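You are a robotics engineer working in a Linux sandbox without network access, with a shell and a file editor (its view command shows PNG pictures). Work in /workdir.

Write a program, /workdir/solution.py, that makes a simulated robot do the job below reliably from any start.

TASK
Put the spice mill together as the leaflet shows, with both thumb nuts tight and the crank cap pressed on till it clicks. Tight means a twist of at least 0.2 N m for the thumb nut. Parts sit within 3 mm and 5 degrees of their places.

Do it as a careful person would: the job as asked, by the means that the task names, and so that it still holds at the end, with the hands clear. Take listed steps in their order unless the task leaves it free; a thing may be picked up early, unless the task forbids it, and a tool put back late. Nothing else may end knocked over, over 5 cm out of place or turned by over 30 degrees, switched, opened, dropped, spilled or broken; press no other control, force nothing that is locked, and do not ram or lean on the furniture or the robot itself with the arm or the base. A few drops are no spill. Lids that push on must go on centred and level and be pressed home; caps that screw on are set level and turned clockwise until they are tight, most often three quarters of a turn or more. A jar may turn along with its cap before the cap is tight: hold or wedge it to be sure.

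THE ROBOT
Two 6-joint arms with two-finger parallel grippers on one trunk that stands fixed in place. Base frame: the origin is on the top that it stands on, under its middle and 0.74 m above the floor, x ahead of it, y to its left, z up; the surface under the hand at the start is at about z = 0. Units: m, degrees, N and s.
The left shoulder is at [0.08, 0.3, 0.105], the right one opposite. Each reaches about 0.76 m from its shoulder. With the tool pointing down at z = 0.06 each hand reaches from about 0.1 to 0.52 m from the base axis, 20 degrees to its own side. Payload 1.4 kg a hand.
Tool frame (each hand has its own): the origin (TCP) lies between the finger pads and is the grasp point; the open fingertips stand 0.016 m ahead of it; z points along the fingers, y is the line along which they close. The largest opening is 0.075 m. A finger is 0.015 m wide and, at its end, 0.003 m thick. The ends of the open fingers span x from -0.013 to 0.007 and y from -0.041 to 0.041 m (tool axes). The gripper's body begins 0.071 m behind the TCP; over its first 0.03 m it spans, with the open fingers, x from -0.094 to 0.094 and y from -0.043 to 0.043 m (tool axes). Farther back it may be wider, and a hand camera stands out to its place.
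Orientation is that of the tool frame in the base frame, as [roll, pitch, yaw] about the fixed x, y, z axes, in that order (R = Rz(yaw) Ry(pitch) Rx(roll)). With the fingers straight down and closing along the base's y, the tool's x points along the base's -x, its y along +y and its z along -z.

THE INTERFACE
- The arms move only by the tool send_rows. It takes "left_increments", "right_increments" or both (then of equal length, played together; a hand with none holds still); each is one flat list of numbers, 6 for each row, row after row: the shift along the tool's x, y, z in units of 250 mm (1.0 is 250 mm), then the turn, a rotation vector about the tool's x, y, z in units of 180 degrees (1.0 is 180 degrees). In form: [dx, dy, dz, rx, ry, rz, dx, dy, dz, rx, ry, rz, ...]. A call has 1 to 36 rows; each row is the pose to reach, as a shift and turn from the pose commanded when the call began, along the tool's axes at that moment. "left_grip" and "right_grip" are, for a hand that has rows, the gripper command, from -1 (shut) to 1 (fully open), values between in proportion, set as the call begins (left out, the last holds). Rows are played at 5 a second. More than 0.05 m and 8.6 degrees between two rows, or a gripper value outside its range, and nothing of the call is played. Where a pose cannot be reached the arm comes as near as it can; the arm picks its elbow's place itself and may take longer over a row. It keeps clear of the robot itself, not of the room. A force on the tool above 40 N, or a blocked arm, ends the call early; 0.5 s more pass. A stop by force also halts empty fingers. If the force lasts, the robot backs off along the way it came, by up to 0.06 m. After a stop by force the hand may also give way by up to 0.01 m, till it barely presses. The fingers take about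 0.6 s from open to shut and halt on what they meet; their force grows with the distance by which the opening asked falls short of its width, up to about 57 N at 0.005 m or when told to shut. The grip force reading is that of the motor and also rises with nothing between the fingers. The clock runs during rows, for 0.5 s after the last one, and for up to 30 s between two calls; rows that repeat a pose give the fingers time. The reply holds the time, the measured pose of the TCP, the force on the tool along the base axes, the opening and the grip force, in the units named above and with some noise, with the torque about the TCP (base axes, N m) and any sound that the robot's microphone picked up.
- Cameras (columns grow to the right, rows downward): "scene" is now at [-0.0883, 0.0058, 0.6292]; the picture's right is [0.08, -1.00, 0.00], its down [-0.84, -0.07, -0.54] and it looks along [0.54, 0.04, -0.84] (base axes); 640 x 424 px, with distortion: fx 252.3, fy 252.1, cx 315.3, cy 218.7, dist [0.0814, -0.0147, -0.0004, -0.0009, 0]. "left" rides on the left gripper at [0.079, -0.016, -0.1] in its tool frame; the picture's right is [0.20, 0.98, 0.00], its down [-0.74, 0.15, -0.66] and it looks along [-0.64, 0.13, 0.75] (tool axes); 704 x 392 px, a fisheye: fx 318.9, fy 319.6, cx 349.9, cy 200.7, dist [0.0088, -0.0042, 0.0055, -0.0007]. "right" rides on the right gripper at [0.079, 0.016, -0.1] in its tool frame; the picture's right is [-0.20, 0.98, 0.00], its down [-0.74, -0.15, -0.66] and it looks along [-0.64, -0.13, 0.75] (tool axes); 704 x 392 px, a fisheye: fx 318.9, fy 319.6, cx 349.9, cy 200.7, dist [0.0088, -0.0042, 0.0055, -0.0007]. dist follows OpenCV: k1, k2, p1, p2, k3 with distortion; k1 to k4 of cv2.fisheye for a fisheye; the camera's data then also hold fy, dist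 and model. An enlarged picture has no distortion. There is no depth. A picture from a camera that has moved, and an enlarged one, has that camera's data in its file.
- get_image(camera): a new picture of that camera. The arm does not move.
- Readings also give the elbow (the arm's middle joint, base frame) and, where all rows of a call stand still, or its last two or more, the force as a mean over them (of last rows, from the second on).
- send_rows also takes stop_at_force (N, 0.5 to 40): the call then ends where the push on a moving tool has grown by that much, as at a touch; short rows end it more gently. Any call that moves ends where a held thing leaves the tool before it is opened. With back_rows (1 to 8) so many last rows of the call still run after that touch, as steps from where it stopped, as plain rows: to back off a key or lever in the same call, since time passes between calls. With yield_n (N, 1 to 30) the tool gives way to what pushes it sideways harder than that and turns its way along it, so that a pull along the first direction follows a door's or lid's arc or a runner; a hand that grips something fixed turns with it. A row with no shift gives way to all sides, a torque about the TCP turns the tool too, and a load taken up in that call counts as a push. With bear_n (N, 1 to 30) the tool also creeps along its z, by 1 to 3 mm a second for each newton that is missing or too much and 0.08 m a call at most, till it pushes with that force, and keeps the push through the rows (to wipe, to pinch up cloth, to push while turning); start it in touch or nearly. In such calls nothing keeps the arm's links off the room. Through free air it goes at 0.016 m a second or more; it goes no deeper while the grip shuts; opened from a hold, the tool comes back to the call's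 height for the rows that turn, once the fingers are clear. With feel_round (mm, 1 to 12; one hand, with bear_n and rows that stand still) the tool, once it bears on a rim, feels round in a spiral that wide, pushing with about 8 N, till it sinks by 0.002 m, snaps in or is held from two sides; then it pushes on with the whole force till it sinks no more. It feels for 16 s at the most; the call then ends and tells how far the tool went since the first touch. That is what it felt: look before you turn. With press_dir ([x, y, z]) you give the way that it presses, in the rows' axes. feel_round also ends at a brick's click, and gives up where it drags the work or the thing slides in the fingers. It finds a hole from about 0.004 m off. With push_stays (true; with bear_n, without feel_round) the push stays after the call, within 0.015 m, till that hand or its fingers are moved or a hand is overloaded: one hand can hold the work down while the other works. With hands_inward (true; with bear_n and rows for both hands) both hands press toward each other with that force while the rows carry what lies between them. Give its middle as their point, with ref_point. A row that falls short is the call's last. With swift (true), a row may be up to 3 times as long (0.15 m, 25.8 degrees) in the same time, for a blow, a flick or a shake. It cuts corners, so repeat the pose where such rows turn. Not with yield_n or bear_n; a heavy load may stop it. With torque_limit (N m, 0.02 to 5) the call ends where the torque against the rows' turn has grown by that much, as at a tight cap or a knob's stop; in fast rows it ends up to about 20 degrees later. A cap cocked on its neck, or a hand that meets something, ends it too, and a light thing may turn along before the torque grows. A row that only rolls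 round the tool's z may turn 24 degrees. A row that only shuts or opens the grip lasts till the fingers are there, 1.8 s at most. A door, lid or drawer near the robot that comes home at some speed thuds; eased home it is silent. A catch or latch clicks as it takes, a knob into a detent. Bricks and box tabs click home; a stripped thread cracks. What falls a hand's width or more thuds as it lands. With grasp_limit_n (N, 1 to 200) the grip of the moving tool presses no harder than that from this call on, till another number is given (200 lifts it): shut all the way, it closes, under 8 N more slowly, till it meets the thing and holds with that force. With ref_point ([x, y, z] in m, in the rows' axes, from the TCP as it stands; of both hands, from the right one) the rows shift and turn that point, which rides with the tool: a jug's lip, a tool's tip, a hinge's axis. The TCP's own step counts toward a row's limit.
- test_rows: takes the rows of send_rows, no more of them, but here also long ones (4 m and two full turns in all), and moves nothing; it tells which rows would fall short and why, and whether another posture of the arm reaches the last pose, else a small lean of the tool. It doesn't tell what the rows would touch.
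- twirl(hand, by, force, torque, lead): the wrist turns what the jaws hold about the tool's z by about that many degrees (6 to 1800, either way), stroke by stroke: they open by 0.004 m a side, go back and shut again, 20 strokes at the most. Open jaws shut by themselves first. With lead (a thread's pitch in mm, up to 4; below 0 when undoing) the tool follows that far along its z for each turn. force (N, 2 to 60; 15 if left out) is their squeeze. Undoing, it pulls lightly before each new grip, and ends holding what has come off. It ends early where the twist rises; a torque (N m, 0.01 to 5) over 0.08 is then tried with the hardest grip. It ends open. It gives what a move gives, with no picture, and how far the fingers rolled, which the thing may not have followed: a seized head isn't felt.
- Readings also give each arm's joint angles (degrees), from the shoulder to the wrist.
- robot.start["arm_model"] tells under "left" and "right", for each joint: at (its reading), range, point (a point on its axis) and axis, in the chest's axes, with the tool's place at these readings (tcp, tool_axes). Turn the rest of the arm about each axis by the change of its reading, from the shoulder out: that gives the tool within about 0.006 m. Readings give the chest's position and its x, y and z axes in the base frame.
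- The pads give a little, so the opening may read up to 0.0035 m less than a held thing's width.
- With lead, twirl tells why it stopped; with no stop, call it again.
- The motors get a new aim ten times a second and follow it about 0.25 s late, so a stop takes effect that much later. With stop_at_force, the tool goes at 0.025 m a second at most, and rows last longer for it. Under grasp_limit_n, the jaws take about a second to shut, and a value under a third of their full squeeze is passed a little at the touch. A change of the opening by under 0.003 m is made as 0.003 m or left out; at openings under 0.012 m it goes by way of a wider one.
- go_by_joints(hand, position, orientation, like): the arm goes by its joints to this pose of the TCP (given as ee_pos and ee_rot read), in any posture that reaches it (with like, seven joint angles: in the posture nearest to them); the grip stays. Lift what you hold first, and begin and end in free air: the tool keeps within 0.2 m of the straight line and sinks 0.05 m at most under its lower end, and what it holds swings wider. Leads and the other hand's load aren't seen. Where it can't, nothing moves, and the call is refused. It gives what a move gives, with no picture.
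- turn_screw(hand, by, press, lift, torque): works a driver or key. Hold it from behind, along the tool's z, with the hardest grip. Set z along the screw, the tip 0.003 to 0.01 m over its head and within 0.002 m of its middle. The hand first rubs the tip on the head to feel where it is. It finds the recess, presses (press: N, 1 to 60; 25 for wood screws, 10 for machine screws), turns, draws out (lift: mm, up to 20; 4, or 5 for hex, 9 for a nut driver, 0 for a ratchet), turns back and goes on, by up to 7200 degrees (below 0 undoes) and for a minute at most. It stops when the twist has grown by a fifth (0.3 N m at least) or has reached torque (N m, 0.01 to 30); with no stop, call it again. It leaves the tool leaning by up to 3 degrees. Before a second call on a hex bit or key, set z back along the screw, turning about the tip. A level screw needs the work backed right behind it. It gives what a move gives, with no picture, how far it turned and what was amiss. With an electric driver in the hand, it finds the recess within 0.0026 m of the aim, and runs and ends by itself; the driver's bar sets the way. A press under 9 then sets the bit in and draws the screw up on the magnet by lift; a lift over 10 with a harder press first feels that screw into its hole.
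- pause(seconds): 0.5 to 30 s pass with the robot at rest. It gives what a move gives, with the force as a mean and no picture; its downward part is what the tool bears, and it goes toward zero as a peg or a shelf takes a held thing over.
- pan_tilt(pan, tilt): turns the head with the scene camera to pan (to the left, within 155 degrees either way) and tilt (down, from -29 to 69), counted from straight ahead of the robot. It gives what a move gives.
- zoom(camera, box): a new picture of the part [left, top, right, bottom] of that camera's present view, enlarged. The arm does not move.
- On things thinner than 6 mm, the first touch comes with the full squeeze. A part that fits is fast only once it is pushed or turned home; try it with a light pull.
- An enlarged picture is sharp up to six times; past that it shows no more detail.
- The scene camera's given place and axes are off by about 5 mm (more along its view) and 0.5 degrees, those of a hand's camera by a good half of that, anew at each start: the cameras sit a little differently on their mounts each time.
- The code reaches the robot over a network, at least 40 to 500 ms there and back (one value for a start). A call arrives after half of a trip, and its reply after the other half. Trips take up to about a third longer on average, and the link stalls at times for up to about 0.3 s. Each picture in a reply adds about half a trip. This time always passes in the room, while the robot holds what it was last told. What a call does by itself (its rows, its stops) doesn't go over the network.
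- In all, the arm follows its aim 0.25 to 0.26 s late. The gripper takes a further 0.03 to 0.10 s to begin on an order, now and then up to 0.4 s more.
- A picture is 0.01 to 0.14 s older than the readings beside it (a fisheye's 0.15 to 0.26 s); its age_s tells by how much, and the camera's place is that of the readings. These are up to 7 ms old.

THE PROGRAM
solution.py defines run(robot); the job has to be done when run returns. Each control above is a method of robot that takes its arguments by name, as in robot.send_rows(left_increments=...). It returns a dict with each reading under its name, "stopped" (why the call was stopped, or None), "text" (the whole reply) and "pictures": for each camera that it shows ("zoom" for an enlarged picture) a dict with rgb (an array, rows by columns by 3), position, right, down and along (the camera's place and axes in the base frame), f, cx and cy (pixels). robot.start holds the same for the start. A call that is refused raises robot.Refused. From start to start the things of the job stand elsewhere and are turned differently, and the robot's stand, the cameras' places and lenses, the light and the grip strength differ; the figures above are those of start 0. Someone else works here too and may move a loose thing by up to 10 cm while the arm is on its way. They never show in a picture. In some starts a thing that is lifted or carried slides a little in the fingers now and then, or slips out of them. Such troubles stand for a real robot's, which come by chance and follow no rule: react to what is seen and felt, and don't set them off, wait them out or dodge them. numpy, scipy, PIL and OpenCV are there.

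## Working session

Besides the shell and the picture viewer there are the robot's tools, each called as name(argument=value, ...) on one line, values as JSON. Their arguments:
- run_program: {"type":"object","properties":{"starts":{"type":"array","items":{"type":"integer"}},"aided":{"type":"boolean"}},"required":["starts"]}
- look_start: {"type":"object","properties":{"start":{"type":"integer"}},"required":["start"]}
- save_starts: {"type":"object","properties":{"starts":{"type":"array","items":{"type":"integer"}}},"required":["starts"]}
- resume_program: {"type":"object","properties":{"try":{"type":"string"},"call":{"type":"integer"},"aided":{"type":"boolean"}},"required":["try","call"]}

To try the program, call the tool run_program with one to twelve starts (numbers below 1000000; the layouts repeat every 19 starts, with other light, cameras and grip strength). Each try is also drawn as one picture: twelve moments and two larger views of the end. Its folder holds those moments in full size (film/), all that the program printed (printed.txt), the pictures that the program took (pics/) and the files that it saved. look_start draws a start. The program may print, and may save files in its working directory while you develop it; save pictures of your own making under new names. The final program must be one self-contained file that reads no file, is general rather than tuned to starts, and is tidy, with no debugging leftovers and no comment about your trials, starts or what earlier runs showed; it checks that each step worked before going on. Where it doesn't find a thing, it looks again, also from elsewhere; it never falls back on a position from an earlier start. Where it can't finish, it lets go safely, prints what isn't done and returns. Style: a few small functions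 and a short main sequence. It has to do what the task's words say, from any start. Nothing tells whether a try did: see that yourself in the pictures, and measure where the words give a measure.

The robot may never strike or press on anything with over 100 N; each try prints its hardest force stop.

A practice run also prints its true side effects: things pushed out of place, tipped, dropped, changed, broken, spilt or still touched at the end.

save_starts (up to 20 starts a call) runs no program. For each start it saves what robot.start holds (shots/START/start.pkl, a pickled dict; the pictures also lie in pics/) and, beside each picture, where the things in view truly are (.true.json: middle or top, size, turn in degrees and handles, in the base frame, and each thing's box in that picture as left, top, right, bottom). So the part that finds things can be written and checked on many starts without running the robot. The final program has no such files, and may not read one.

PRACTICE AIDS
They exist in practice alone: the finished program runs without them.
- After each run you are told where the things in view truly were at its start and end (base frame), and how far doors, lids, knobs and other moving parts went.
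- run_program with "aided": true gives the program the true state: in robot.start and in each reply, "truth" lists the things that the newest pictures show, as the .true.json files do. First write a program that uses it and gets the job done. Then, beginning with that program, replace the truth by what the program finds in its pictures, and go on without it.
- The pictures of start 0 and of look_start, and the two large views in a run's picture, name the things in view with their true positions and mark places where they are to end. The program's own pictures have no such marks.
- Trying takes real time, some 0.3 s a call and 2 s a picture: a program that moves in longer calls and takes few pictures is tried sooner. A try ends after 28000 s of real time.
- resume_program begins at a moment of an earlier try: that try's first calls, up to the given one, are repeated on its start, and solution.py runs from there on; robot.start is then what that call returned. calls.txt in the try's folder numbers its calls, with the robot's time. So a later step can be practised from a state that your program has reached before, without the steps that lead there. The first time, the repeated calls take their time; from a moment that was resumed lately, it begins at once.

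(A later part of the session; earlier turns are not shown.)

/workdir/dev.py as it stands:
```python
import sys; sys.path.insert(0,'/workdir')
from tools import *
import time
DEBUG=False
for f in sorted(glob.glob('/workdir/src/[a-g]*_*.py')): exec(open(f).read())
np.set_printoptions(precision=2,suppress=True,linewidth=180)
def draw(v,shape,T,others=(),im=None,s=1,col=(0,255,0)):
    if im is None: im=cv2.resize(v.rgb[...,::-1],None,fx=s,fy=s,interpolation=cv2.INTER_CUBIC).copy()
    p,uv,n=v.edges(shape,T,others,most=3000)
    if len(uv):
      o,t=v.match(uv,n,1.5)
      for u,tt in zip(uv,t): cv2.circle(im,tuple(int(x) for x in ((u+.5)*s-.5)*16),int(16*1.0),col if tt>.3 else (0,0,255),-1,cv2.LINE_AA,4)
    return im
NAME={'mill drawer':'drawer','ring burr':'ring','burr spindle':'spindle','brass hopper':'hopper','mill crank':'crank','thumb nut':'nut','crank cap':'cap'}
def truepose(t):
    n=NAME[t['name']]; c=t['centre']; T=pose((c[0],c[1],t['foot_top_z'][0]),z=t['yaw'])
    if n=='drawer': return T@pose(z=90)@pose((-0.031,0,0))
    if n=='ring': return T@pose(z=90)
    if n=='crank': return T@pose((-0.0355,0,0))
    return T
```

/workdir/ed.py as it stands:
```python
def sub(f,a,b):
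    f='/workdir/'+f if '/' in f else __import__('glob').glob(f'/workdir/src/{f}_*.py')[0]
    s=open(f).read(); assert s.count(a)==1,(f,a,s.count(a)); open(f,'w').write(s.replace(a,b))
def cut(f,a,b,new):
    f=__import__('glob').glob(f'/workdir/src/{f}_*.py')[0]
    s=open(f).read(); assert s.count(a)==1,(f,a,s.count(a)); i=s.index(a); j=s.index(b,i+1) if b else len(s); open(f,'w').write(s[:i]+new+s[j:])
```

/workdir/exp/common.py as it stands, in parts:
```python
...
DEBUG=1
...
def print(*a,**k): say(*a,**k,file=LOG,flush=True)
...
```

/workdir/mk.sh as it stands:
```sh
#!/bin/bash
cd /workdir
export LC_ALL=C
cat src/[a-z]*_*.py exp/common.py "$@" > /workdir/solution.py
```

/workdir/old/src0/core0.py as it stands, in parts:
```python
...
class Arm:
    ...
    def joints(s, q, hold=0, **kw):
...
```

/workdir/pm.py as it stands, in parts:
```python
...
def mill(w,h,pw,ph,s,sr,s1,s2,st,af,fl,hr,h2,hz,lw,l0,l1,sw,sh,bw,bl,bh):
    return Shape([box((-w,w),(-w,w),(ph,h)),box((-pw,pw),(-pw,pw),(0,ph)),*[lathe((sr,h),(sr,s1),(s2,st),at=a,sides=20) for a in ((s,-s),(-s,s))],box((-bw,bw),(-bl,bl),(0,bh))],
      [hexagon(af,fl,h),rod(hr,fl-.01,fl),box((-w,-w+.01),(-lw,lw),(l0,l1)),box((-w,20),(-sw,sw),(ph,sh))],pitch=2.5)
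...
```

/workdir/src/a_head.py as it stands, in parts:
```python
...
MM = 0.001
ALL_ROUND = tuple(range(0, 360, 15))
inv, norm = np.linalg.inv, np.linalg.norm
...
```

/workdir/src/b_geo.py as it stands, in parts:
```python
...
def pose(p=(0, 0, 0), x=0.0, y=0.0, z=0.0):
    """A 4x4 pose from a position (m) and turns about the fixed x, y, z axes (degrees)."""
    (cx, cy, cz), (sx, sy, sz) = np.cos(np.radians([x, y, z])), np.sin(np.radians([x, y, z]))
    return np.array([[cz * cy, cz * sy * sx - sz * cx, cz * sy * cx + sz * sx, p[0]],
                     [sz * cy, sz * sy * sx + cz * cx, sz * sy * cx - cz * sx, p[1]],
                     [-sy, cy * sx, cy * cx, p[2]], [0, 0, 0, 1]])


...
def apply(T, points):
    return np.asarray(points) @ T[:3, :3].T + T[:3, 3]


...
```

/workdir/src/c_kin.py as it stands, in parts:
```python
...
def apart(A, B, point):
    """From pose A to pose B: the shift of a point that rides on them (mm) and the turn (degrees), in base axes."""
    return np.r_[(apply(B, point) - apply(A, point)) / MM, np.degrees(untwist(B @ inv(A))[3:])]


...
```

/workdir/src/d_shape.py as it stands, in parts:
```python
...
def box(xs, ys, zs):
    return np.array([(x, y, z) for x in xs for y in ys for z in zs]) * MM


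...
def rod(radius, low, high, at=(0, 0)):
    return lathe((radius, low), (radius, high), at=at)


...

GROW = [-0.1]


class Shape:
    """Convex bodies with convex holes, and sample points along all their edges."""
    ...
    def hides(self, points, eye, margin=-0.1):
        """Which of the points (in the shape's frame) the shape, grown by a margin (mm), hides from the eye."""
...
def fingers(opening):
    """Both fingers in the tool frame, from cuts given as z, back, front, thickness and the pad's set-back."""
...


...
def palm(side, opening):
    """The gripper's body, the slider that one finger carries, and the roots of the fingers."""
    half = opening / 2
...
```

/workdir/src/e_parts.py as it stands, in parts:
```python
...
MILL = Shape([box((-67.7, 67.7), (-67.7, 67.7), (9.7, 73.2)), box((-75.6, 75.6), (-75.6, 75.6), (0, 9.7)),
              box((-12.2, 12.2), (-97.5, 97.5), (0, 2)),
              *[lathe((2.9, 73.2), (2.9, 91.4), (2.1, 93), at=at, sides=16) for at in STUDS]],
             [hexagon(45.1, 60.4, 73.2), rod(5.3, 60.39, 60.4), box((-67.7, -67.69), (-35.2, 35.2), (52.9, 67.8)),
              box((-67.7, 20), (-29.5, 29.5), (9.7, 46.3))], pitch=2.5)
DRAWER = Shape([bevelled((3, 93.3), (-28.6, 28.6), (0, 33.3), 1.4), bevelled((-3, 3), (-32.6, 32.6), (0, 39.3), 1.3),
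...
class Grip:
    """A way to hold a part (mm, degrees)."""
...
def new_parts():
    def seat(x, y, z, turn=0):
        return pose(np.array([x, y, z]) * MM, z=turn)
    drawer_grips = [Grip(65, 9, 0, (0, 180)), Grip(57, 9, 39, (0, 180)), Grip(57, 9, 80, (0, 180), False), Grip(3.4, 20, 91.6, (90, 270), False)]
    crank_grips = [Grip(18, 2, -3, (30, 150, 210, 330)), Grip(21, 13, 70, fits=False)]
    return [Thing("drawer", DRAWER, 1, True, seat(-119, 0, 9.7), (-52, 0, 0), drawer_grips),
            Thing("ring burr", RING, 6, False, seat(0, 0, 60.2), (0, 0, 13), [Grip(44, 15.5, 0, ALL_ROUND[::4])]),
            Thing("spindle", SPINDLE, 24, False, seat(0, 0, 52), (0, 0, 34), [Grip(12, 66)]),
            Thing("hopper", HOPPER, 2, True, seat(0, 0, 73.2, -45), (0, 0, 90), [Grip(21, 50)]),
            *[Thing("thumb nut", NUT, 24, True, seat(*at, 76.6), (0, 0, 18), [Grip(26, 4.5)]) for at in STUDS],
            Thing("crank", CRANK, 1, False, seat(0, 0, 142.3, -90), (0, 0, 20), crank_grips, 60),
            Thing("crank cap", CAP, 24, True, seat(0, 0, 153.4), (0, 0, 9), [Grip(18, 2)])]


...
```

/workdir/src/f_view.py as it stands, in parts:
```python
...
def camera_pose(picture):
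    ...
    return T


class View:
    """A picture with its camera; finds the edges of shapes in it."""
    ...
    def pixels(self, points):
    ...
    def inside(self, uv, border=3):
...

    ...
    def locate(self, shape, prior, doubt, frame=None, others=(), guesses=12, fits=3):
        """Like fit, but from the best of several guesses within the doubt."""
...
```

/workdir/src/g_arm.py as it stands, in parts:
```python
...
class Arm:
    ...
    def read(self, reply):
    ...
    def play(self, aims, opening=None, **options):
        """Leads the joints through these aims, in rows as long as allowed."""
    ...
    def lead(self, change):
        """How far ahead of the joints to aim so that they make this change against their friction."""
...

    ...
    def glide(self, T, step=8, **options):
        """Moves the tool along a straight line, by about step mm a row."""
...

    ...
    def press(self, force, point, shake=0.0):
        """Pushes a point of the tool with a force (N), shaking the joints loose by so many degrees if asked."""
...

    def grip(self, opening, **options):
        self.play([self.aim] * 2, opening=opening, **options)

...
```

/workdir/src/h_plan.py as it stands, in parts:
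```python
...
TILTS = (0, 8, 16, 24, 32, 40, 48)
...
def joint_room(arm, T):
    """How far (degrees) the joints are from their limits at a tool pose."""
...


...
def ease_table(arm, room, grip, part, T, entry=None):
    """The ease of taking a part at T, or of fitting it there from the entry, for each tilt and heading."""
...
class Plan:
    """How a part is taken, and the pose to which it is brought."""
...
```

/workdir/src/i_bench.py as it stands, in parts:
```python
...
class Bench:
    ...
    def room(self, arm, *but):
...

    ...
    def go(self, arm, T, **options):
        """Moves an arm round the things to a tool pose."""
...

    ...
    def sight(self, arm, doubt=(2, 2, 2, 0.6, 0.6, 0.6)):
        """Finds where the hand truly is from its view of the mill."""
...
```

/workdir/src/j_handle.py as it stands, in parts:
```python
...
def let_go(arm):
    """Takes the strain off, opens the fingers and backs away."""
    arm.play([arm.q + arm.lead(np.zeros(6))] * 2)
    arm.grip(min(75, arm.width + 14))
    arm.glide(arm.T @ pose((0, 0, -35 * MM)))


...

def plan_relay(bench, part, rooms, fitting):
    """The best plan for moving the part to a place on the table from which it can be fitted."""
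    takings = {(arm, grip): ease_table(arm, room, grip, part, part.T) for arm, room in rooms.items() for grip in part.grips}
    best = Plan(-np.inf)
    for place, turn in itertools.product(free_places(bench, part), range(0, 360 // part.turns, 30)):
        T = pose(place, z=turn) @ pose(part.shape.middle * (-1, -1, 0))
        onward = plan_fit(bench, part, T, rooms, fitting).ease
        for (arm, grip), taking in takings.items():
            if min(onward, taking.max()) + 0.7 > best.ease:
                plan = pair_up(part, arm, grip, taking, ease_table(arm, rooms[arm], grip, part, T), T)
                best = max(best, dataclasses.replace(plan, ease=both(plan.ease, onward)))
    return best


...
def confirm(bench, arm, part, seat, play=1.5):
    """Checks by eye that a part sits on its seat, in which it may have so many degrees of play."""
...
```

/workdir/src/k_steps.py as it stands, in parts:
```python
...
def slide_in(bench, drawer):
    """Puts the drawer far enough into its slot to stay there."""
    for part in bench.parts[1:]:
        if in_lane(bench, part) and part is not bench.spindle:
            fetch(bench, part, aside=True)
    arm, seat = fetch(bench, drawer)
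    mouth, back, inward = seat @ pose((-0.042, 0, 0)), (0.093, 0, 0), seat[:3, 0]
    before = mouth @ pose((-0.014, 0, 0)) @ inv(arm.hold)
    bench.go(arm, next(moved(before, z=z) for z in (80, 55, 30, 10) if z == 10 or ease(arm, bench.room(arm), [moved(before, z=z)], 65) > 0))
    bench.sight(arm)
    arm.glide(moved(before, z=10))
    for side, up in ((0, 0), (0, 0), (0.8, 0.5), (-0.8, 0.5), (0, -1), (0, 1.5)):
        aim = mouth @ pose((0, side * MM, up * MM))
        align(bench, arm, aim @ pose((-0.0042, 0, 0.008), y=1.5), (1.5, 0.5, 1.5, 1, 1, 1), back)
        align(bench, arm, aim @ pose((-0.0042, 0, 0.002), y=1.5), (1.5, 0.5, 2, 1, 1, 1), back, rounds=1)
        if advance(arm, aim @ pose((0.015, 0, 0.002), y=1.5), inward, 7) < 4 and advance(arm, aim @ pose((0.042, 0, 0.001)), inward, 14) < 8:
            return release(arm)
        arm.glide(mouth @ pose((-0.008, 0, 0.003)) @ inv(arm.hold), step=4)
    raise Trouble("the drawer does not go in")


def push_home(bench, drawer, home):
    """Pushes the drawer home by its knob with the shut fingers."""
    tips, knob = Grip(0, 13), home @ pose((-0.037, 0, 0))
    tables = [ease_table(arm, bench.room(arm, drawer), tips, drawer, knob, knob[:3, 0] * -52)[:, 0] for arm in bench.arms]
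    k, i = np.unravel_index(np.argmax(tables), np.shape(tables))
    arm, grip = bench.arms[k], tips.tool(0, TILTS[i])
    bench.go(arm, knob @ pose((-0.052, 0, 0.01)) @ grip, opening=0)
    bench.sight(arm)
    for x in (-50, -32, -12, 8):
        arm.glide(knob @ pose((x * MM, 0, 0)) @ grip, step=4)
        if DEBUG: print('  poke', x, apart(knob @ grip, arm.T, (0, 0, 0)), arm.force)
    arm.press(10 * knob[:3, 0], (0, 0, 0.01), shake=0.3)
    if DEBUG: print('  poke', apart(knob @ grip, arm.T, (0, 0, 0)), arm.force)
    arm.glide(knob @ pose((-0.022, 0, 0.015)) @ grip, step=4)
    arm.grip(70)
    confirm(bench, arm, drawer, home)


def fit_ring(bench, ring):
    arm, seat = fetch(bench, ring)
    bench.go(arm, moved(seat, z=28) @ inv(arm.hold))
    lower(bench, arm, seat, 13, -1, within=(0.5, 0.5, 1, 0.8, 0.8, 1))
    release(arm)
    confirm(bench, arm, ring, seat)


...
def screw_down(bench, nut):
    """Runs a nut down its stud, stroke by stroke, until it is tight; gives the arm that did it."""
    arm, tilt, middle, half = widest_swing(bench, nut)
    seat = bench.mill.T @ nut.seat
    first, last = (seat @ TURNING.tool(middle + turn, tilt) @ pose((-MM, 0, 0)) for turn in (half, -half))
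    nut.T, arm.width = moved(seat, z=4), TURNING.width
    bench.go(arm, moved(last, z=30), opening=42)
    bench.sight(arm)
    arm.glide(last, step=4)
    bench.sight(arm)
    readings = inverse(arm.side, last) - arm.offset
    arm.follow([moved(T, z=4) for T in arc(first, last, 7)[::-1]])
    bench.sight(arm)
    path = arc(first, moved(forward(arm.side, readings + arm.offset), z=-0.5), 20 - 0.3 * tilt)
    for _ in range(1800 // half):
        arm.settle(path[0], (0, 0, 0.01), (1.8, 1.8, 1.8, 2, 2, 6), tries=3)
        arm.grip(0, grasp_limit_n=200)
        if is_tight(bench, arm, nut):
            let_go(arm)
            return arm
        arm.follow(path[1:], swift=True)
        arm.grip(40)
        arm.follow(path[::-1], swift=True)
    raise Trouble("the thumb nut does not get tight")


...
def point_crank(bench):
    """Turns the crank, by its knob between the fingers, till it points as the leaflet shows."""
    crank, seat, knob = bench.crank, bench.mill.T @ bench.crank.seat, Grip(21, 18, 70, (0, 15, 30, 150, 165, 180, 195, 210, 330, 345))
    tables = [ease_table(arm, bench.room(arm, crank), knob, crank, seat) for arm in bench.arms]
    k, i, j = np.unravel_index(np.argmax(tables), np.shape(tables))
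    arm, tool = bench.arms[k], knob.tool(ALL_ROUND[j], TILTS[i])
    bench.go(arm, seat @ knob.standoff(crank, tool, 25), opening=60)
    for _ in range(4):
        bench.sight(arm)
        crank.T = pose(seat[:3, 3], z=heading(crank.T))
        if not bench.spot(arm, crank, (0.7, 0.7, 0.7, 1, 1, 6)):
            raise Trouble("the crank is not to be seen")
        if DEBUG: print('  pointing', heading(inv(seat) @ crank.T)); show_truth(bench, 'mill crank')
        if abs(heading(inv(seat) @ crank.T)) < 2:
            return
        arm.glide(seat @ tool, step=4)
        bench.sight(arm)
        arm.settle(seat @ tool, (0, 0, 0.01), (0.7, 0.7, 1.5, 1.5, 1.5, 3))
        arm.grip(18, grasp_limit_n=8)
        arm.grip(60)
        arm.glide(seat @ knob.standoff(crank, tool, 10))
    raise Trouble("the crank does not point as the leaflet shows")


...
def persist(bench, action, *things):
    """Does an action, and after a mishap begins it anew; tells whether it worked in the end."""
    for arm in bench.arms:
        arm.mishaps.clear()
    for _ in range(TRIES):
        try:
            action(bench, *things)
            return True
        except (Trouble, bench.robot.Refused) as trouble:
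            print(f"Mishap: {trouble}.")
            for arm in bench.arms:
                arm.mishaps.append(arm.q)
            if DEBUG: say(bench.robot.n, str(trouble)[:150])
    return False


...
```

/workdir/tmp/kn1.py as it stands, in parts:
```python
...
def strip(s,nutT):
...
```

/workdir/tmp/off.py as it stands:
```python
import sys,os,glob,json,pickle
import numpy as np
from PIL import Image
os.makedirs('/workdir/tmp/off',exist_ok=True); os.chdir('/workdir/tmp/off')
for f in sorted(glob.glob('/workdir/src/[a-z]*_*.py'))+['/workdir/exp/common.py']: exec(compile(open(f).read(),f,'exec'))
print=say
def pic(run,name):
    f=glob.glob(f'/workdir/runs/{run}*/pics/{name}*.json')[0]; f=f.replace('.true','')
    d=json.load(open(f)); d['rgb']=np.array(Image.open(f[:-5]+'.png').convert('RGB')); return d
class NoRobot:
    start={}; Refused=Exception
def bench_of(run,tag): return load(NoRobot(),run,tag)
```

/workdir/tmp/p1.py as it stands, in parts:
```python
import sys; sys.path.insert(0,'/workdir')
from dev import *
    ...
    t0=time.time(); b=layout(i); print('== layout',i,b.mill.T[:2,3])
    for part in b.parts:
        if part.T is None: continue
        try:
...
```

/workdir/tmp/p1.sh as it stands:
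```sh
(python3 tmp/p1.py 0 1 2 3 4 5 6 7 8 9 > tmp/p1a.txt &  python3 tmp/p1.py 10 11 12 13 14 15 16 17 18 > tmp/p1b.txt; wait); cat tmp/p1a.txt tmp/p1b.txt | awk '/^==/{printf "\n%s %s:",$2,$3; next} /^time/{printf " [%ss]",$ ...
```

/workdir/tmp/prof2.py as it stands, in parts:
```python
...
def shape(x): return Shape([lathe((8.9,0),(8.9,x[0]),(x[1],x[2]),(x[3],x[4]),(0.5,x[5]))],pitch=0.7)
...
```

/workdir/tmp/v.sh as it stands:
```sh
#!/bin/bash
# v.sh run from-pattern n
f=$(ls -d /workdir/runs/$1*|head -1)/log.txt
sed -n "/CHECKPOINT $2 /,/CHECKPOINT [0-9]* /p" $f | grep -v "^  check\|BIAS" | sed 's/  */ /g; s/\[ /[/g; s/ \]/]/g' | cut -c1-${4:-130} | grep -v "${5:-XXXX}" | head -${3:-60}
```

View /workdir/tmp/a.png

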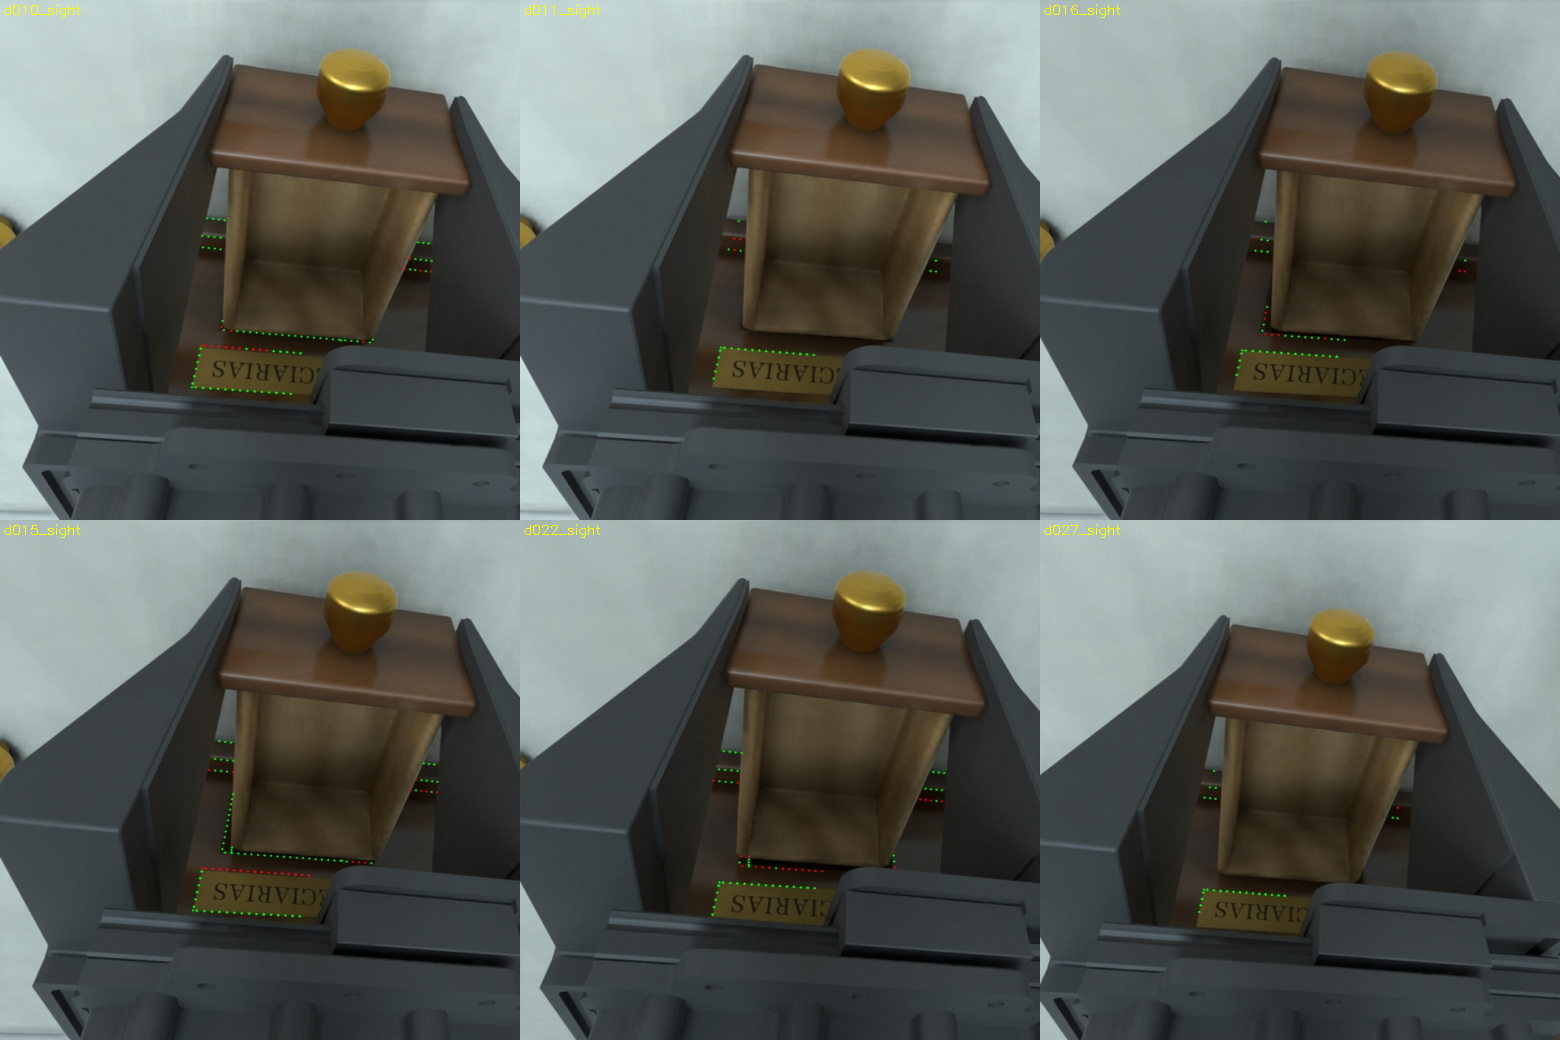

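```bash
cd /workdir && tmp/v.sh 049_start8 2 24 120 "patch"; tmp/v.sh 049_start8 wake 200 120 "patch" | grep -B8 "get round"; grep -B12 -A1 "Mishap" runs/049_start3/log.txt | sed 's/  */ /g' | cut -c1-150 | grep -v "check\|patch"
```

```text
CHECKPOINT 2 251 t 460.3
plan hopper 2.8 right0 24 -105
 spot hopper 0.84 [0.13 -6.69 -1.37 -0.57 0.11 -0.38] #82
 far [13.04 -14.79 9.63 -1.34 -2.15 -0.64]
 spot hopper 0.85 [-0.59 0.94 -0.35 0.01 0.16 0.22] #83
 near [13.39 -2.3 8.74 -0.6 -1.82 0.16]
 at [13.56 -2.38 0.87 0.03 -1.62 0.08] [-2.4 1.7 4.9]
Mishap: the fingers do not get round the hopper.
plan hopper 2.3 right0 24 -105
 spot hopper 0.83 [-0.11 -0.26 0.27 0.04 -0.09 -0.73] #84
 far [22.19 -4.57 11.91 0.04 -4.23 -1.24]
 spot hopper 0.85 [-0.2 0.42 -0.18 -0.06 0.1 0.15] #85
 near [11.21 -1.23 7.76 -0.46 -1.41 0.32]
 at [16.27 -2.86 1.09 0.07 -2.1 -0.44] [-4. 2. 7.3]
Mishap: the fingers do not get round the hopper.
plan hopper 1.6 right0 24 -90
 spot hopper 0.86 [0.16 1.12 0.18 -0.09 -0.24 -0.4] #86
 far [14.33 -2.5 10.33 -0.28 -2.43 -0.25]
 spot hopper 0.85 [-0.54 0.7 -0.32 0.15 0.07 0.06] #87
 near [8.14 -0.8 4.97 -0.03 -0.86 -0.05]
 at [17.06 -1.62 0.62 -0.02 -2.11 -0.16] [-2.4 1.6 6.8]
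Mishap: the fingers do not get round the hopper.
plan hopper 1.3 right0 32 -60
 spot hopper 0.88 [0. 1.48 0.15 -0.09 -0.21 -0.36] #88
Mishap: the left arm was stopped (stopped in row 8 (left hand): the held thing left the tool; the commanded pose is now 
plan drawer -0.7 left0 8 0
relay 7.6 right drawer 91.6 0 [0.16 0.01] -90
 spot drawer 0.71 [-0.09 1.68 0.13 0.09 0.47 0.41] #46
 far [20.24 -3.7 2.01 -0.05 -1.87 -0.26]
 spot drawer 0.67 [0.33 2.08 -0.89 0.25 -0.08 -0.1] #47
 near [16.97 -3.27 -3.41 -0.55 -1.72 -0.36]
 at [11.75 -7.19 -4.96 -0.99 -1.64 -0.29] [0.4 -0.7 2.]
Mishap: the fingers do not get round the drawer.
 ribs 0.88 [ 0.47 -1.18 3.61] 25.5 ribs 0.86 [ 0.43 -0.04 3.8 ] 25.5 turned 7.3 1.0
 ribs 0.88 [ 0.65 -1.27 3.57] 25.2 ribs 0.87 [0.55 0.03 3.47] 25.2 turned 7.5 0.99
 ribs 0.87 [ 0.59 -1.05 3.32] 24.6 ribs 0.86 [ 0.06 -0.01 3.48] 24.6 turned 7.5 0.99
 ribs 0.87 [ 0.84 -1.18 2.59] 25.5 ribs 0.87 [ 0.23 -0.18 3.02] 25.5 turned 7.4 1.0
 ribs 0.87 [ 0.67 -0.93 2.29] 25.2 ribs 0.86 [0.43 0.24 2.76] 25.2 turned 7.2 1.0
 ribs 0.86 [-0.07 -0.71 2.51] 24.6 ribs 0.86 [0.13 0.19 2.16] 24.6 turned -7.2 1.0
 ribs 0.87 [ 0.39 -1.26 1.86] 25.5 ribs 0.87 [ 0.19 -0.14 2.34] 25.5 turned -7.3 0.99
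 ribs 0.85 [ 1. -1.48 1.79] 25.2 ribs 0.86 [ 0.31 -0.09 1.91] 25.2 turned -7.2 1.0
 ribs 0.84 [ 0.72 -1.05 1. ] 24.6 ribs 0.86 [ 0.28 -0.13 1.34] 24.6 turned -7.3 1.0
 ribs 0.84 [ 0.33 -0.51 1.01] 25.5 ribs 0.85 [0.37 0.2 0.88] 25.5 turned 7.5 0.99
 ribs 0.83 [ 0.77 -1.57 0.8 ] 25.2 ribs 0.85 [0.04 0.03 0.69] 25.2 turned 7.1 0.99
 NOTE 489 send_rows right hand out of reach, approached as far as the arm can: row 1 (row 1: the arm can't take that pose from this posture; short by 
Mishap: the right arm was stopped (right hand out of reach, approached as far as the arm can).
swing [(6.5, 'right', 24, 75, 15), (6.4, 'right', 16, 75, 30), (6.4, 'right', 8, 30, 45)]
 sight 0.83 [-0.82 1.03 0.37 -0. -0.3 -0.35] #94
 sight 0.81 [-0.97 1.11 0.29 -0.1 -0.24 -0.32] #95
 sight 0.89 [-1.3 0.94 0.54 -0.17 -0.18 -0.29] #96
 ribs 0.86 [ 0.28 -1.82 1.41] 25.5 ribs 0.86 [ 0.16 -1.92 1.87] 25.5 turned -6.1 1.0
 NOTE 507 send_rows right hand out of reach, approached as far as the arm can: row 1 (row 1: the arm can't take that pose from this posture; short by 
Mishap: the right arm was stopped (right hand out of reach, approached as far as the arm can).
```

```bash
cd /workdir && cat > tmp/lag.py <<'E'
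import sys,glob,numpy as np
np.set_printoptions(precision=1,suppress=True,linewidth=200,floatmode='fixed')
d=glob.glob('/workdir/runs/'+sys.argv[1]+'*')[0]; a,b=int(sys.argv[2]),int(sys.argv[3])
lag=open(d+'/lag.txt').read().strip().split('\n')
sends=[int(l.split()[0]) for l in open(d+'/calls.txt') if l.split()[-1]=='send_rows'][-len(lag):]
for n,l in zip(sends,lag):
    w=l.split(); v=np.array(w[3:],float)
    if a<=n<=b and (len(sys.argv)<5 or w[1]==sys.argv[4]): print(' '.join(f"{n} {w[0]} {w[1]} {v[6:12].round().astype(int)} d{v[6:12]-v[:6]} lag{v[12:18]-v[6:12]} F{v[18:].round().astype(int)}".replace('[ ','[').split()))
E
python3 tmp/lag.py 049_start8 48 120 -1; python3 tmp/lag.py 049_start8 250 262 -1; grep calib runs/049_start8/log.txt; grep "NOTE 489" runs/049_start3/log.txt | cut -c1-400; python3 tmp/lag.py 049_start3 482 490
```

```text
48 travel -1 [ 3 -27 75 64 93 1] d[-46.4 -23.0 -15.0 -16.3 -7.7 -15.7] lag[0.9 0.0 -0.8 -1.6 0.0 -0.6] F[0 1 -2]
53 travel -1 [-83 -7 121 70 94 -80] d[-85.7 20.0 45.7 6.8 1.3 -81.2] lag[-0.3 0.8 0.7 1.1 1.0 -1.3] F[2 0 2]
58 travel -1 [ 4 -26 75 63 94 2] d[87.2 -19.3 -46.2 -7.0 -0.2 81.6] lag[0.5 -0.7 -0.3 -1.4 0.4 1.2] F[0 -2 -2]
68 travel -1 [ 6 26 84 70 54 -80] d[ 1.5 51.8 8.8 6.4 -39.7 -81.2] lag[0.4 1.0 0.5 1.3 -1.1 -1.5] F[1 0 1]
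71 travel -1 [58 -5 120 68 94 -56] d[52.4 -30.6 37.0 -1.7 39.7 23.3] lag[0.2 0.6 0.5 0.2 -0.1 0.2] F[-1 0 1]
73 follow -1 [58 -4 126 62 94 -56] d[0.2 1.4 5.1 -6.1 -0.2 0.8] lag[-0.1 1.0 0.8 -1.0 -0.8 0.7] F[0 1 2]
75 settle -1 [58 -5 126 61 94 -56] d[0.1 -1.3 0.2 -0.6 0.0 -0.2] lag[0.3 -1.2 0.2 -1.0 -0.1 -0.9] F[2 1 0]
76 settle -1 [58 -4 126 62 93 -56] d[0.0 1.1 -0.2 0.6 -0.5 -0.1] lag[0.0 0.8 0.0 1.1 -1.1 -1.0] F[0 0 1]
77 follow -1 [58 -2 130 56 93 -56] d[0.1 2.1 4.1 -5.9 0.0 0.1] lag[0.1 0.9 0.7 -1.1 -0.2 -0.1] F[0 1 3]
78 grip -1 [58 -2 130 56 93 -56] d[0.0 0.1 -0.1 0.0 0.0 0.0] lag[0.1 0.8 0.8 -1.1 -0.2 -0.1] F[0 -1 4]
79 follow -1 [58 -4 126 62 93 -56] d[-0.3 -2.4 -4.1 6.1 0.0 -0.1] lag[0.2 -1.1 -1.1 1.2 0.0 0.2] F[0 1 -2]
81 travel -1 [-36 1 121 62 94 57] d[-93.9 5.0 -4.8 -0.2 0.8 113.2] lag[-0.5 1.1 1.0 -1.4 0.6 1.6] F[-1 3 4]
83 follow -1 [-46 16 115 67 77 49] d[-10.8 14.8 -5.9 5.1 -16.7 -8.4] lag[-0.3 1.3 -0.9 0.9 -0.5 -0.9] F[-2 3 1]
84 let_go -1 [-46 16 115 67 77 49] d[0.0 0.0 0.0 0.0 0.0 0.1] lag[-0.0 -0.1 -0.1 0.0 0.1 -0.1] F[-1 1 0]
85 grip -1 [-46 16 115 67 77 49] d[0.1 0.0 0.0 0.0 0.1 0.0] lag[-0.1 -0.1 -0.1 0.0 -0.0 -0.1] F[0 1 -1]
86 follow -1 [-48 15 108 75 78 47] d[-1.8 -0.7 -6.7 8.1 0.4 -1.8] lag[-0.5 -1.1 -1.1 1.2 0.8 -1.0] F[0 1 -2]
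87 travel -1 [ 5 -26 75 64 95 2] d[53.2 -41.6 -33.1 -11.3 17.0 -45.5] lag[-0.3 -0.1 -0.5 -1.6 0.3 -1.2] F[0 -2 -3]
108 travel -1 [74 26 83 76 91 -46] d[68.8 52.0 8.0 11.7 -3.2 -47.9] lag[-1.5 0.3 1.6 0.7 1.4 -2.3] F[0 0 1]
110 follow -1 [73 26 87 70 92 -47] d[-0.8 0.3 4.0 -5.1 0.1 -0.6] lag[-1.9 1.1 1.7 -1.6 3.0 -2.2] F[-1 1 2]
112 settle -1 [73 26 87 71 92 -47] d[0.0 0.5 -0.1 0.1 0.0 0.1] lag[-2.0 0.8 0.6 -1.8 2.8 -1.9] F[-2 -3 -1]
113 settle -1 [73 26 87 71 92 -47] d[0.0 0.1 0.0 0.1 0.1 -0.1] lag[-2.2 1.1 -0.1 -0.1 2.8 -2.1] F[-2 -5 -1]
114 settle -1 [73 26 87 71 92 -47] d[-0.3 0.0 -0.1 0.1 -0.1 -0.2] lag[-2.1 -0.3 0.0 -0.1 2.9 -2.2] F[-2 -4 -2]
115 follow -1 [73 27 90 66 92 -47] d[0.0 0.8 3.5 -5.2 0.1 0.1] lag[-2.2 0.8 2.1 -2.0 2.9 -2.2] F[0 -1 2]
116 follow -1 [72 26 82 76 92 -48] d[-0.7 -1.3 -8.1 9.9 -0.1 -0.7] lag[-1.6 -1.9 -0.2 0.8 3.0 -1.8] F[0 -1 -2]
117 travel -1 [ 3 -26 76 65 96 2] d[-68.8 -52.5 -6.4 -10.4 4.0 50.0] lag[-0.3 0.0 -1.3 -2.8 -0.6 0.3] F[-1 2 -2]
254 travel -1 [16 15 94 64 113 58] d[13.0 41.3 17.8 -0.7 17.2 55.4] lag[-1.0 1.1 -1.5 -1.5 2.2 -0.4] F[1 -1 3]
256 follow -1 [13 16 98 58 113 55] d[-3.2 0.9 4.5 -6.3 0.4 -2.7] lag[-1.8 1.9 -2.1 -1.2 1.9 -2.3] F[-1 1 2]
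258 settle -1 [13 16 98 58 113 55] d[-0.1 0.0 0.0 0.0 0.0 0.0] lag[-1.6 1.7 -3.8 -0.0 1.8 -2.1] F[-3 0 0]
259 settle -1 [13 16 98 58 113 55] d[-0.1 0.1 -0.1 0.0 0.0 0.0] lag[-1.6 1.9 -4.0 0.1 2.0 -2.2] F[-4 0 0]
260 settle -1 [13 16 98 58 114 55] d[0.4 0.1 0.0 0.0 0.5 0.0] lag[-0.8 1.9 -4.1 0.1 2.2 -2.2] F[-5 -3 0]
261 follow -1 [12 17 99 56 113 54] d[-1.1 1.1 0.8 -2.5 -0.3 -1.1] lag[-1.8 2.2 -2.3 -2.6 0.7 -2.4] F[-2 2 5]
262 follow -1 [15 15 94 64 114 57] d[3.2 -2.4 -4.5 8.3 0.4 3.3] lag[-0.6 -0.9 -3.8 1.1 1.9 -0.4] F[1 0 -3]
calib [-3.59  0.14  0.64  3.36  0.19  0.16  0.87  0.15 -0.58 -3.34 -3.78 -1.64 15.5   3.74  2.97] rms 0.9092120602770025
   NOTE 489 send_rows right hand out of reach, approached as far as the arm can: row 1 (row 1: the arm can't take that pose from this posture; short by 0.0 m and 3.0 degrees) {'right hand out of reach, approached as far as the arm can': "row 1 (row 1: the arm can't take that pose from this posture; short by 0.0 m and 3.0 degrees)"}
482 follow -1 [37 29 71 74 84 -39] d[ 4.4 -1.0 -0.5 -5.7 -12.9 -115.6] lag[0.2 -1.4 0.5 1.1 -1.1 -1.3] F[3 2 2]
483 settle -1 [37 30 71 75 85 -39] d[0.0 1.7 -0.2 0.5 0.9 -0.4] lag[0.2 1.2 -0.1 0.7 0.8 -0.5] F[-5 -3 -1]
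484 grip -1 [37 30 71 75 85 -39] d[0.0 0.0 0.0 0.2 -0.2 0.0] lag[0.2 1.2 -0.1 0.5 1.0 -0.5] F[-3 -2 1]
486 follow -1 [36 30 71 74 86 -31] d[-0.5 0.0 -0.1 -0.7 0.8 7.6] lag[-0.4 0.9 -1.0 -0.9 0.9 1.0] F[-3 -3 -4]
488 follow -1 [32 29 72 80 98 76] d[-3.8 -0.9 1.2 5.1 11.9 107.8] lag[0.0 -2.9 0.0 0.7 0.7 2.1] F[5 2 -3]
489 grip -1 [32 30 72 80 97 77] d[0.0 0.2 -0.1 0.1 -0.1 0.2] lag[0.1 0.0 0.0 0.0 0.1 0.0] F[0 0 0]
490 travel -1 [ 3 -24 68 67 88 0] d[-29.4 -53.9 -4.2 -12.9 -9.8 -76.6] lag[1.8 -3.4 7.6 -6.0 0.8 -0.6] F[-1 2 -2]
```

```bash
cd /workdir && cat > tmp/q.py <<'E'
exec(open('/workdir/tmp/off.py').read())
data=[]
for run in ('049_start9','049_start3','049_start10','049_start2','049_start17','049_start4'):
    b=bench_of(run,'wake')
    calls=[l.split() for l in open(f'/workdir/runs/{run}/calls.txt')]
    zc=[int(c[0]) for c in calls if c[-1]=='zoom']
    z=sorted(glob.glob(f'/workdir/runs/{run}/pics/*_zoom.png'),key=lambda f:int(f.split('/')[-1].split('_')[0]))
    for c,f in zip(zc,z):
        if c>b.robot.n: break
        d=pic(run,os.path.basename(f)[:-4])
        if d['position'][2]>0.55: continue
        best=None
        for arm in b.arms:
            arm.reading=camera_pose(d)@inv(arm.given_mount); arm.offset=arm.usual_offset; arm.slack=np.zeros(6)
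            if joint_room(arm,arm.reading)<0: continue
            v=View(d,arm.T@arm.mount,[(fingers(75),arm.T),(palm(arm.side,75),arm.T)])
            T,s=v.locate(MILL,b.mill.T,(2,2,2,.6,.6,.6),arm.T)
            if best is None or s>best[0]: best=s,v,T
        if best and best[0]>0.7 and apply(inv(best[2]),best[1].eye)[0]<-0.1: data.append(best[1:]); 
print(len(data),[round(np.degrees(np.arctan2(e[2]-.06,-e[0]-.068))) for v,T in data for e in [apply(inv(T),v.eye)]])
pickle.dump([(v.data,v.T,v.blinds,T) for v,T in data],open('lab.pkl','wb'))
for v,T in data:
    e=apply(inv(T),v.eye); out=[]
    for z,sgn in ((52.9,-1),(67.8,1)):
        P=np.c_[np.full(30,-67.7),np.linspace(-33,33,30),np.full(30,z)]*MM
        vis=~np.any([s.hides(apply(inv(S)@T,P),apply(inv(S),v.eye),2) for s,S in v.blinds],0)&v.inside(v.pixels(apply(T,P)),10)
        if vis.sum()<8: out.append(np.nan); continue
        P=P[vis]; zs=np.arange(-4,4,.1)
        uv=v.pixels(apply(T,P[:,None]+zs[:,None]*(0,0,MM)))
        c=cv2.remap(v.rgb,uv.astype(np.float32),None,cv2.INTER_LINEAR).astype(float)[...,1].mean(0)
        g=-sgn*np.gradient(np.log(c+10)); g=np.convolve(g,np.hanning(9),'same'); out.append(z+zs[g.argmax()])
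    print(round((e[2]-.06)/(-e[0]-.068),2),np.round(out,1))
E
python3 tmp/q.py | sort -n
```

```text
0.58 [53.8 68. ]
0.7 [53.6 67.8]
0.74 [53.7 67.8]
0.75 [53.7 67.7]
0.75 [53.8 67.9]
1.01 [53.5 67.6]
1.5 [53.1 67.5]
1.55 [53.1 67.6]
1.56 [53.2 67.5]
1.6 [53.  67.5]
1.61 [53.  67.4]
1.71 [53.  67.3]
1.77 [52.9 67.3]
1.87 [52.9 67.3]
1.88 [52.9 67.5]
2.07 [53.3 67.6]
3.0 [52.8 67.5]
3.25 [52.9 67.4]
3.31 [52.9 67.7]
3.52 [53.1 67.3]
20 [58, 64, 37, 56, 37, 57, 62, 73, 60, 74, 72, 57, 30, 73, 45, 58, 37, 62, 35, 60]
```

```bash
cd /workdir && cat > tmp/e3.py <<'E'
from ed import *
sub('e',"""rod(5.3, 60.39, 60.4), box((-67.7, -67.69), (-35.2, 35.2), (52.9, 67.8)),
              box((-67.7, 20), (-29.5, 29.5), (9.7, 46.3))], pitch=2.5)""","""rod(5.3, 60.39, 60.4), box((-67.7, 20), (-29.5, 29.5), (9.7, 46.3)),
              apply(pose((-67.7 * MM, 0, 67.6 * MM), y=2.5), box((0, 0.01), (-35.2, 35.2), (-13.5, 0)))], pitch=2.5)""")
sub('d',"GROW = [-0.1]\n\n\n","")
sub('d',"GROW[0]","0.5")
sub('e',"""    drawer_grips = [Grip(65, 9, 0, (0, 180)), Grip(57, 9, 39, (0, 180)), Grip(57, 9, 80, (0, 180), False), Grip(3.4, 20, 91.6, (90, 270), False)]
""","""    drawer_grips = [Grip(65, 9, 0, (0, 180)), Grip(57, 9, 39, (0, 180)), Grip(27.5, 15, -7.3, (90, 270)),
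                    Grip(57, 9, 80, (0, 180), False), Grip(3.4, 20, 91.6, (90, 270), False)]
""")
sub('g',"    def grip(self, opening, **options):",'''    def relax(self):
        """Takes the strain off the joints."""
        self.play([self.q + self.lead(np.zeros(6))] * 2)

    def grip(self, opening, **options):''')
sub('j',"    arm.play([arm.q + arm.lead(np.zeros(6))] * 2)\n","    arm.relax()\n")
sub('k',"        arm.grip(40)\n","        arm.relax()\n        arm.grip(40)\n")
sub('k',"""                arm.mishaps.append(arm.q)
""","""                arm.mishaps.append(arm.q)
                arm.sure = False
""")
sub('k',"((0, 0), (0, 0), (0.8, 0.5), (-0.8, 0.5), (0, -1), (0, 1.5))","((0, 0), (0, -1), (1.4, 0), (-1.4, 0), (0, 1.5), (2.8, 0), (-2.8, 0))")
cut('k','    tips, knob = Grip(0, 13)','\n\ndef fit_ring','''    tips, knob = Grip(0, 13), home @ pose((-0.025, 0, 0))
    plan = best_reach(bench, drawer, tips, knob, knob[:3, 0] * -60)
    arm = plan.arm
    bench.go(arm, knob @ pose((-0.062, 0, 0.012)) @ plan.tool, opening=0)
    bench.sight(arm)
    for x in (-60, -40, -20, 0):
        arm.glide(knob @ pose((x * MM, 0, 0)) @ plan.tool, step=4)
        if DEBUG: print('  poke', x, apart(knob @ plan.tool, arm.T, (0, 0, 0)), arm.force)
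    arm.press(9 * knob[:3, 0], (0, 0, 0.01), shake=0.3)
    if DEBUG: print('  poke', apart(knob @ plan.tool, arm.T, (0, 0, 0)), arm.force)
    arm.glide(knob @ pose((-0.03, 0, 0.02)) @ plan.tool, step=4)
    arm.grip(40)
    confirm(bench, arm, drawer, home)
''')
sub('j',"def plan_relay(",'''def best_reach(bench, part, grip, T, entry=None):
    """The arm and the hand's turn with which a grip on a part at T is easiest."""
    tables = [ease_table(arm, bench.room(arm, part), grip, part, T, entry) for arm in bench.arms]
    k, i, j = np.unravel_index(np.argmax(tables), np.shape(tables))
    if DEBUG: print('reach', round(np.max(tables), 1), k, TILTS[i], ALL_ROUND[j])
    return Plan(np.max(tables), bench.arms[k], grip, grip.tool(ALL_ROUND[j], TILTS[i]), T)


def plan_relay(''')
sub('k',"""    tables = [ease_table(arm, bench.room(arm, crank), knob, crank, seat) for arm in bench.arms]
    k, i, j = np.unravel_index(np.argmax(tables), np.shape(tables))
    arm, tool = bench.arms[k], knob.tool(ALL_ROUND[j], TILTS[i])
""","""    plan = best_reach(bench, crank, knob, seat)
    arm, tool = plan.arm, plan.tool
""")
E
python3 tmp/e3.py; cat >> tmp/p1.py <<'E'
E
python3 - <<'E'
s=open('/workdir/tmp/p1.py').read()
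s=s.replace("for part in b.parts:\n        if part.T is None: continue","for part in b.parts[:int(os.environ.get('N',8))]:\n        if part.T is None: continue").replace("import sys;","import sys,os;")
open('/workdir/tmp/p1.py','w').write(s)
E
grep -h "pointing\|TRUTH mill crank" runs/049_start{0,17,2,3}/log.txt; time N=1 bash tmp/p1.sh
```

```text
TRUTH mill crank [ -8.38 -30.6  155.  ] -90.0 6 [0.134, 0.176]
TRUTH mill crank [ -8.38 -30.6  157.  ] -90.0 2 [0.139, 0.176]
  pointing 0.26796424319693435
TRUTH mill crank [ -8.38 -30.6  157.  ] -90.0 2 [0.139, 0.176]
TRUTH mill crank [ -8.38 -30.6  157.  ] -90.0 2 [0.139, 0.176]
TRUTH mill crank [  7.77 -31.79 155.  ] -88.0 6 [0.134, 0.176]
TRUTH mill crank [  7.77 -31.79 157.  ] -87.0 2 [0.139, 0.176]
  pointing 2.3733310488288843
TRUTH mill crank [  7.77 -31.79 157.  ] -87.0 2 [0.139, 0.176]
  pointing -0.9028899137475365
TRUTH mill crank [  5.77 -31.81 157.  ] -91.0 2 [0.139, 0.176]
TRUTH mill crank [  5.77 -31.81 157.  ] -91.0 2 [0.139, 0.176]
TRUTH mill crank [  5.49 -26.45 155.  ] -92.0 6 [0.134, 0.177]
TRUTH mill crank [  5.46 -25.45 157.  ] -92.0 2 [0.139, 0.176]
  pointing -2.2191886669076535
TRUTH mill crank [  5.46 -25.45 157.  ] -92.0 2 [0.139, 0.176]
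  pointing -1.1057443311678046
TRUTH mill crank [  6.49 -26.42 157.  ] -91.0 2 [0.139, 0.176]
TRUTH mill crank [  6.49 -26.42 157.  ] -91.0 2 [0.139, 0.176]
TRUTH mill crank [ -9.1  -35.99 155.  ] -90.0 6 [0.134, 0.177]
TRUTH mill crank [ -9.09 -34.99 157.  ] -89.0 2 [0.139, 0.176]
  pointing 0.6803675313746606
TRUTH mill crank [ -9.09 -34.99 157.  ] -89.0 2 [0.139, 0.176]
TRUTH mill crank [ -9.09 -34.99 157.  ] -89.0 2 [0.139, 0.176]

layout 0: drawer -9.7 right0/8/180 | RELAY 5.7 right drawer 91.6 | drawer 5.4 right-7.3/32/90 | [24s]
layout 1: drawer 9.1 left-7.3/0/-90 | [2s]
layout 2: drawer -4.6 right0/0/0 | RELAY 9.1 right drawer 91.6 | drawer 9.2 right-7.3/0/90 | [20s]
layout 3: drawer 9.5 left-7.3/0/-90 | [2s]
layout 4: RELAY 5.0 right crank 70 | drawer 5.2 right-7.3/32/90 | [19s]
layout 5: RELAY 10.0 right thumb nut | drawer 9.4 left-7.3/0/-90 | [11s]
layout 6: drawer 9.6 right-7.3/0/90 | [2s]
layout 7: drawer 9.3 left-7.3/0/90 | [1s]
layout 8: RELAY 6.2 right crank 70 | drawer 9.8 left-7.3/0/-90 | [18s]
layout 9: drawer 3.3 left0/8/0 | [2s]
layout 10: RELAY 6.1 right crank cap | drawer -1.4 left39/0/180 | RELAY 2.6 left drawer 0 | drawer 2.0 left-7.3/0/-90 | [29s]
layout 11: RELAY 9.6 right thumb nut | drawer 8.9 left0/0/180 | [11s]
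layout 12: RELAY 9.4 left thumb nut | drawer 5.2 right-7.3/32/90 | [12s]
layout 13: RELAY 9.6 left thumb nut | drawer 7.6 left0/0/180 | [11s]
layout 14: drawer 6.4 right-7.3/24/90 | [2s]
layout 15: RELAY 8.9 right ring burr | drawer 9.5 left-7.3/0/-90 | [6s]
layout 16: RELAY 8.9 left ring burr | drawer 9.4 left-7.3/0/-90 | [6s]
layout 17: RELAY 8.3 right thumb nut | RELAY 6.3 right crank 70 | drawer -13.0 left39/40/0 | RELAY 5.8 left drawer 91.6 | drawer 5.4 right-7.3/32/90 | [41s]
layout 18: drawer 7.8 left-7.3/0/-90 | [2s]
real	2m1.177s
user	3m41.218s
sys	0m0.176s
```

```bash
cd /workdir && ./mk.sh
```

```text
(no output)
```

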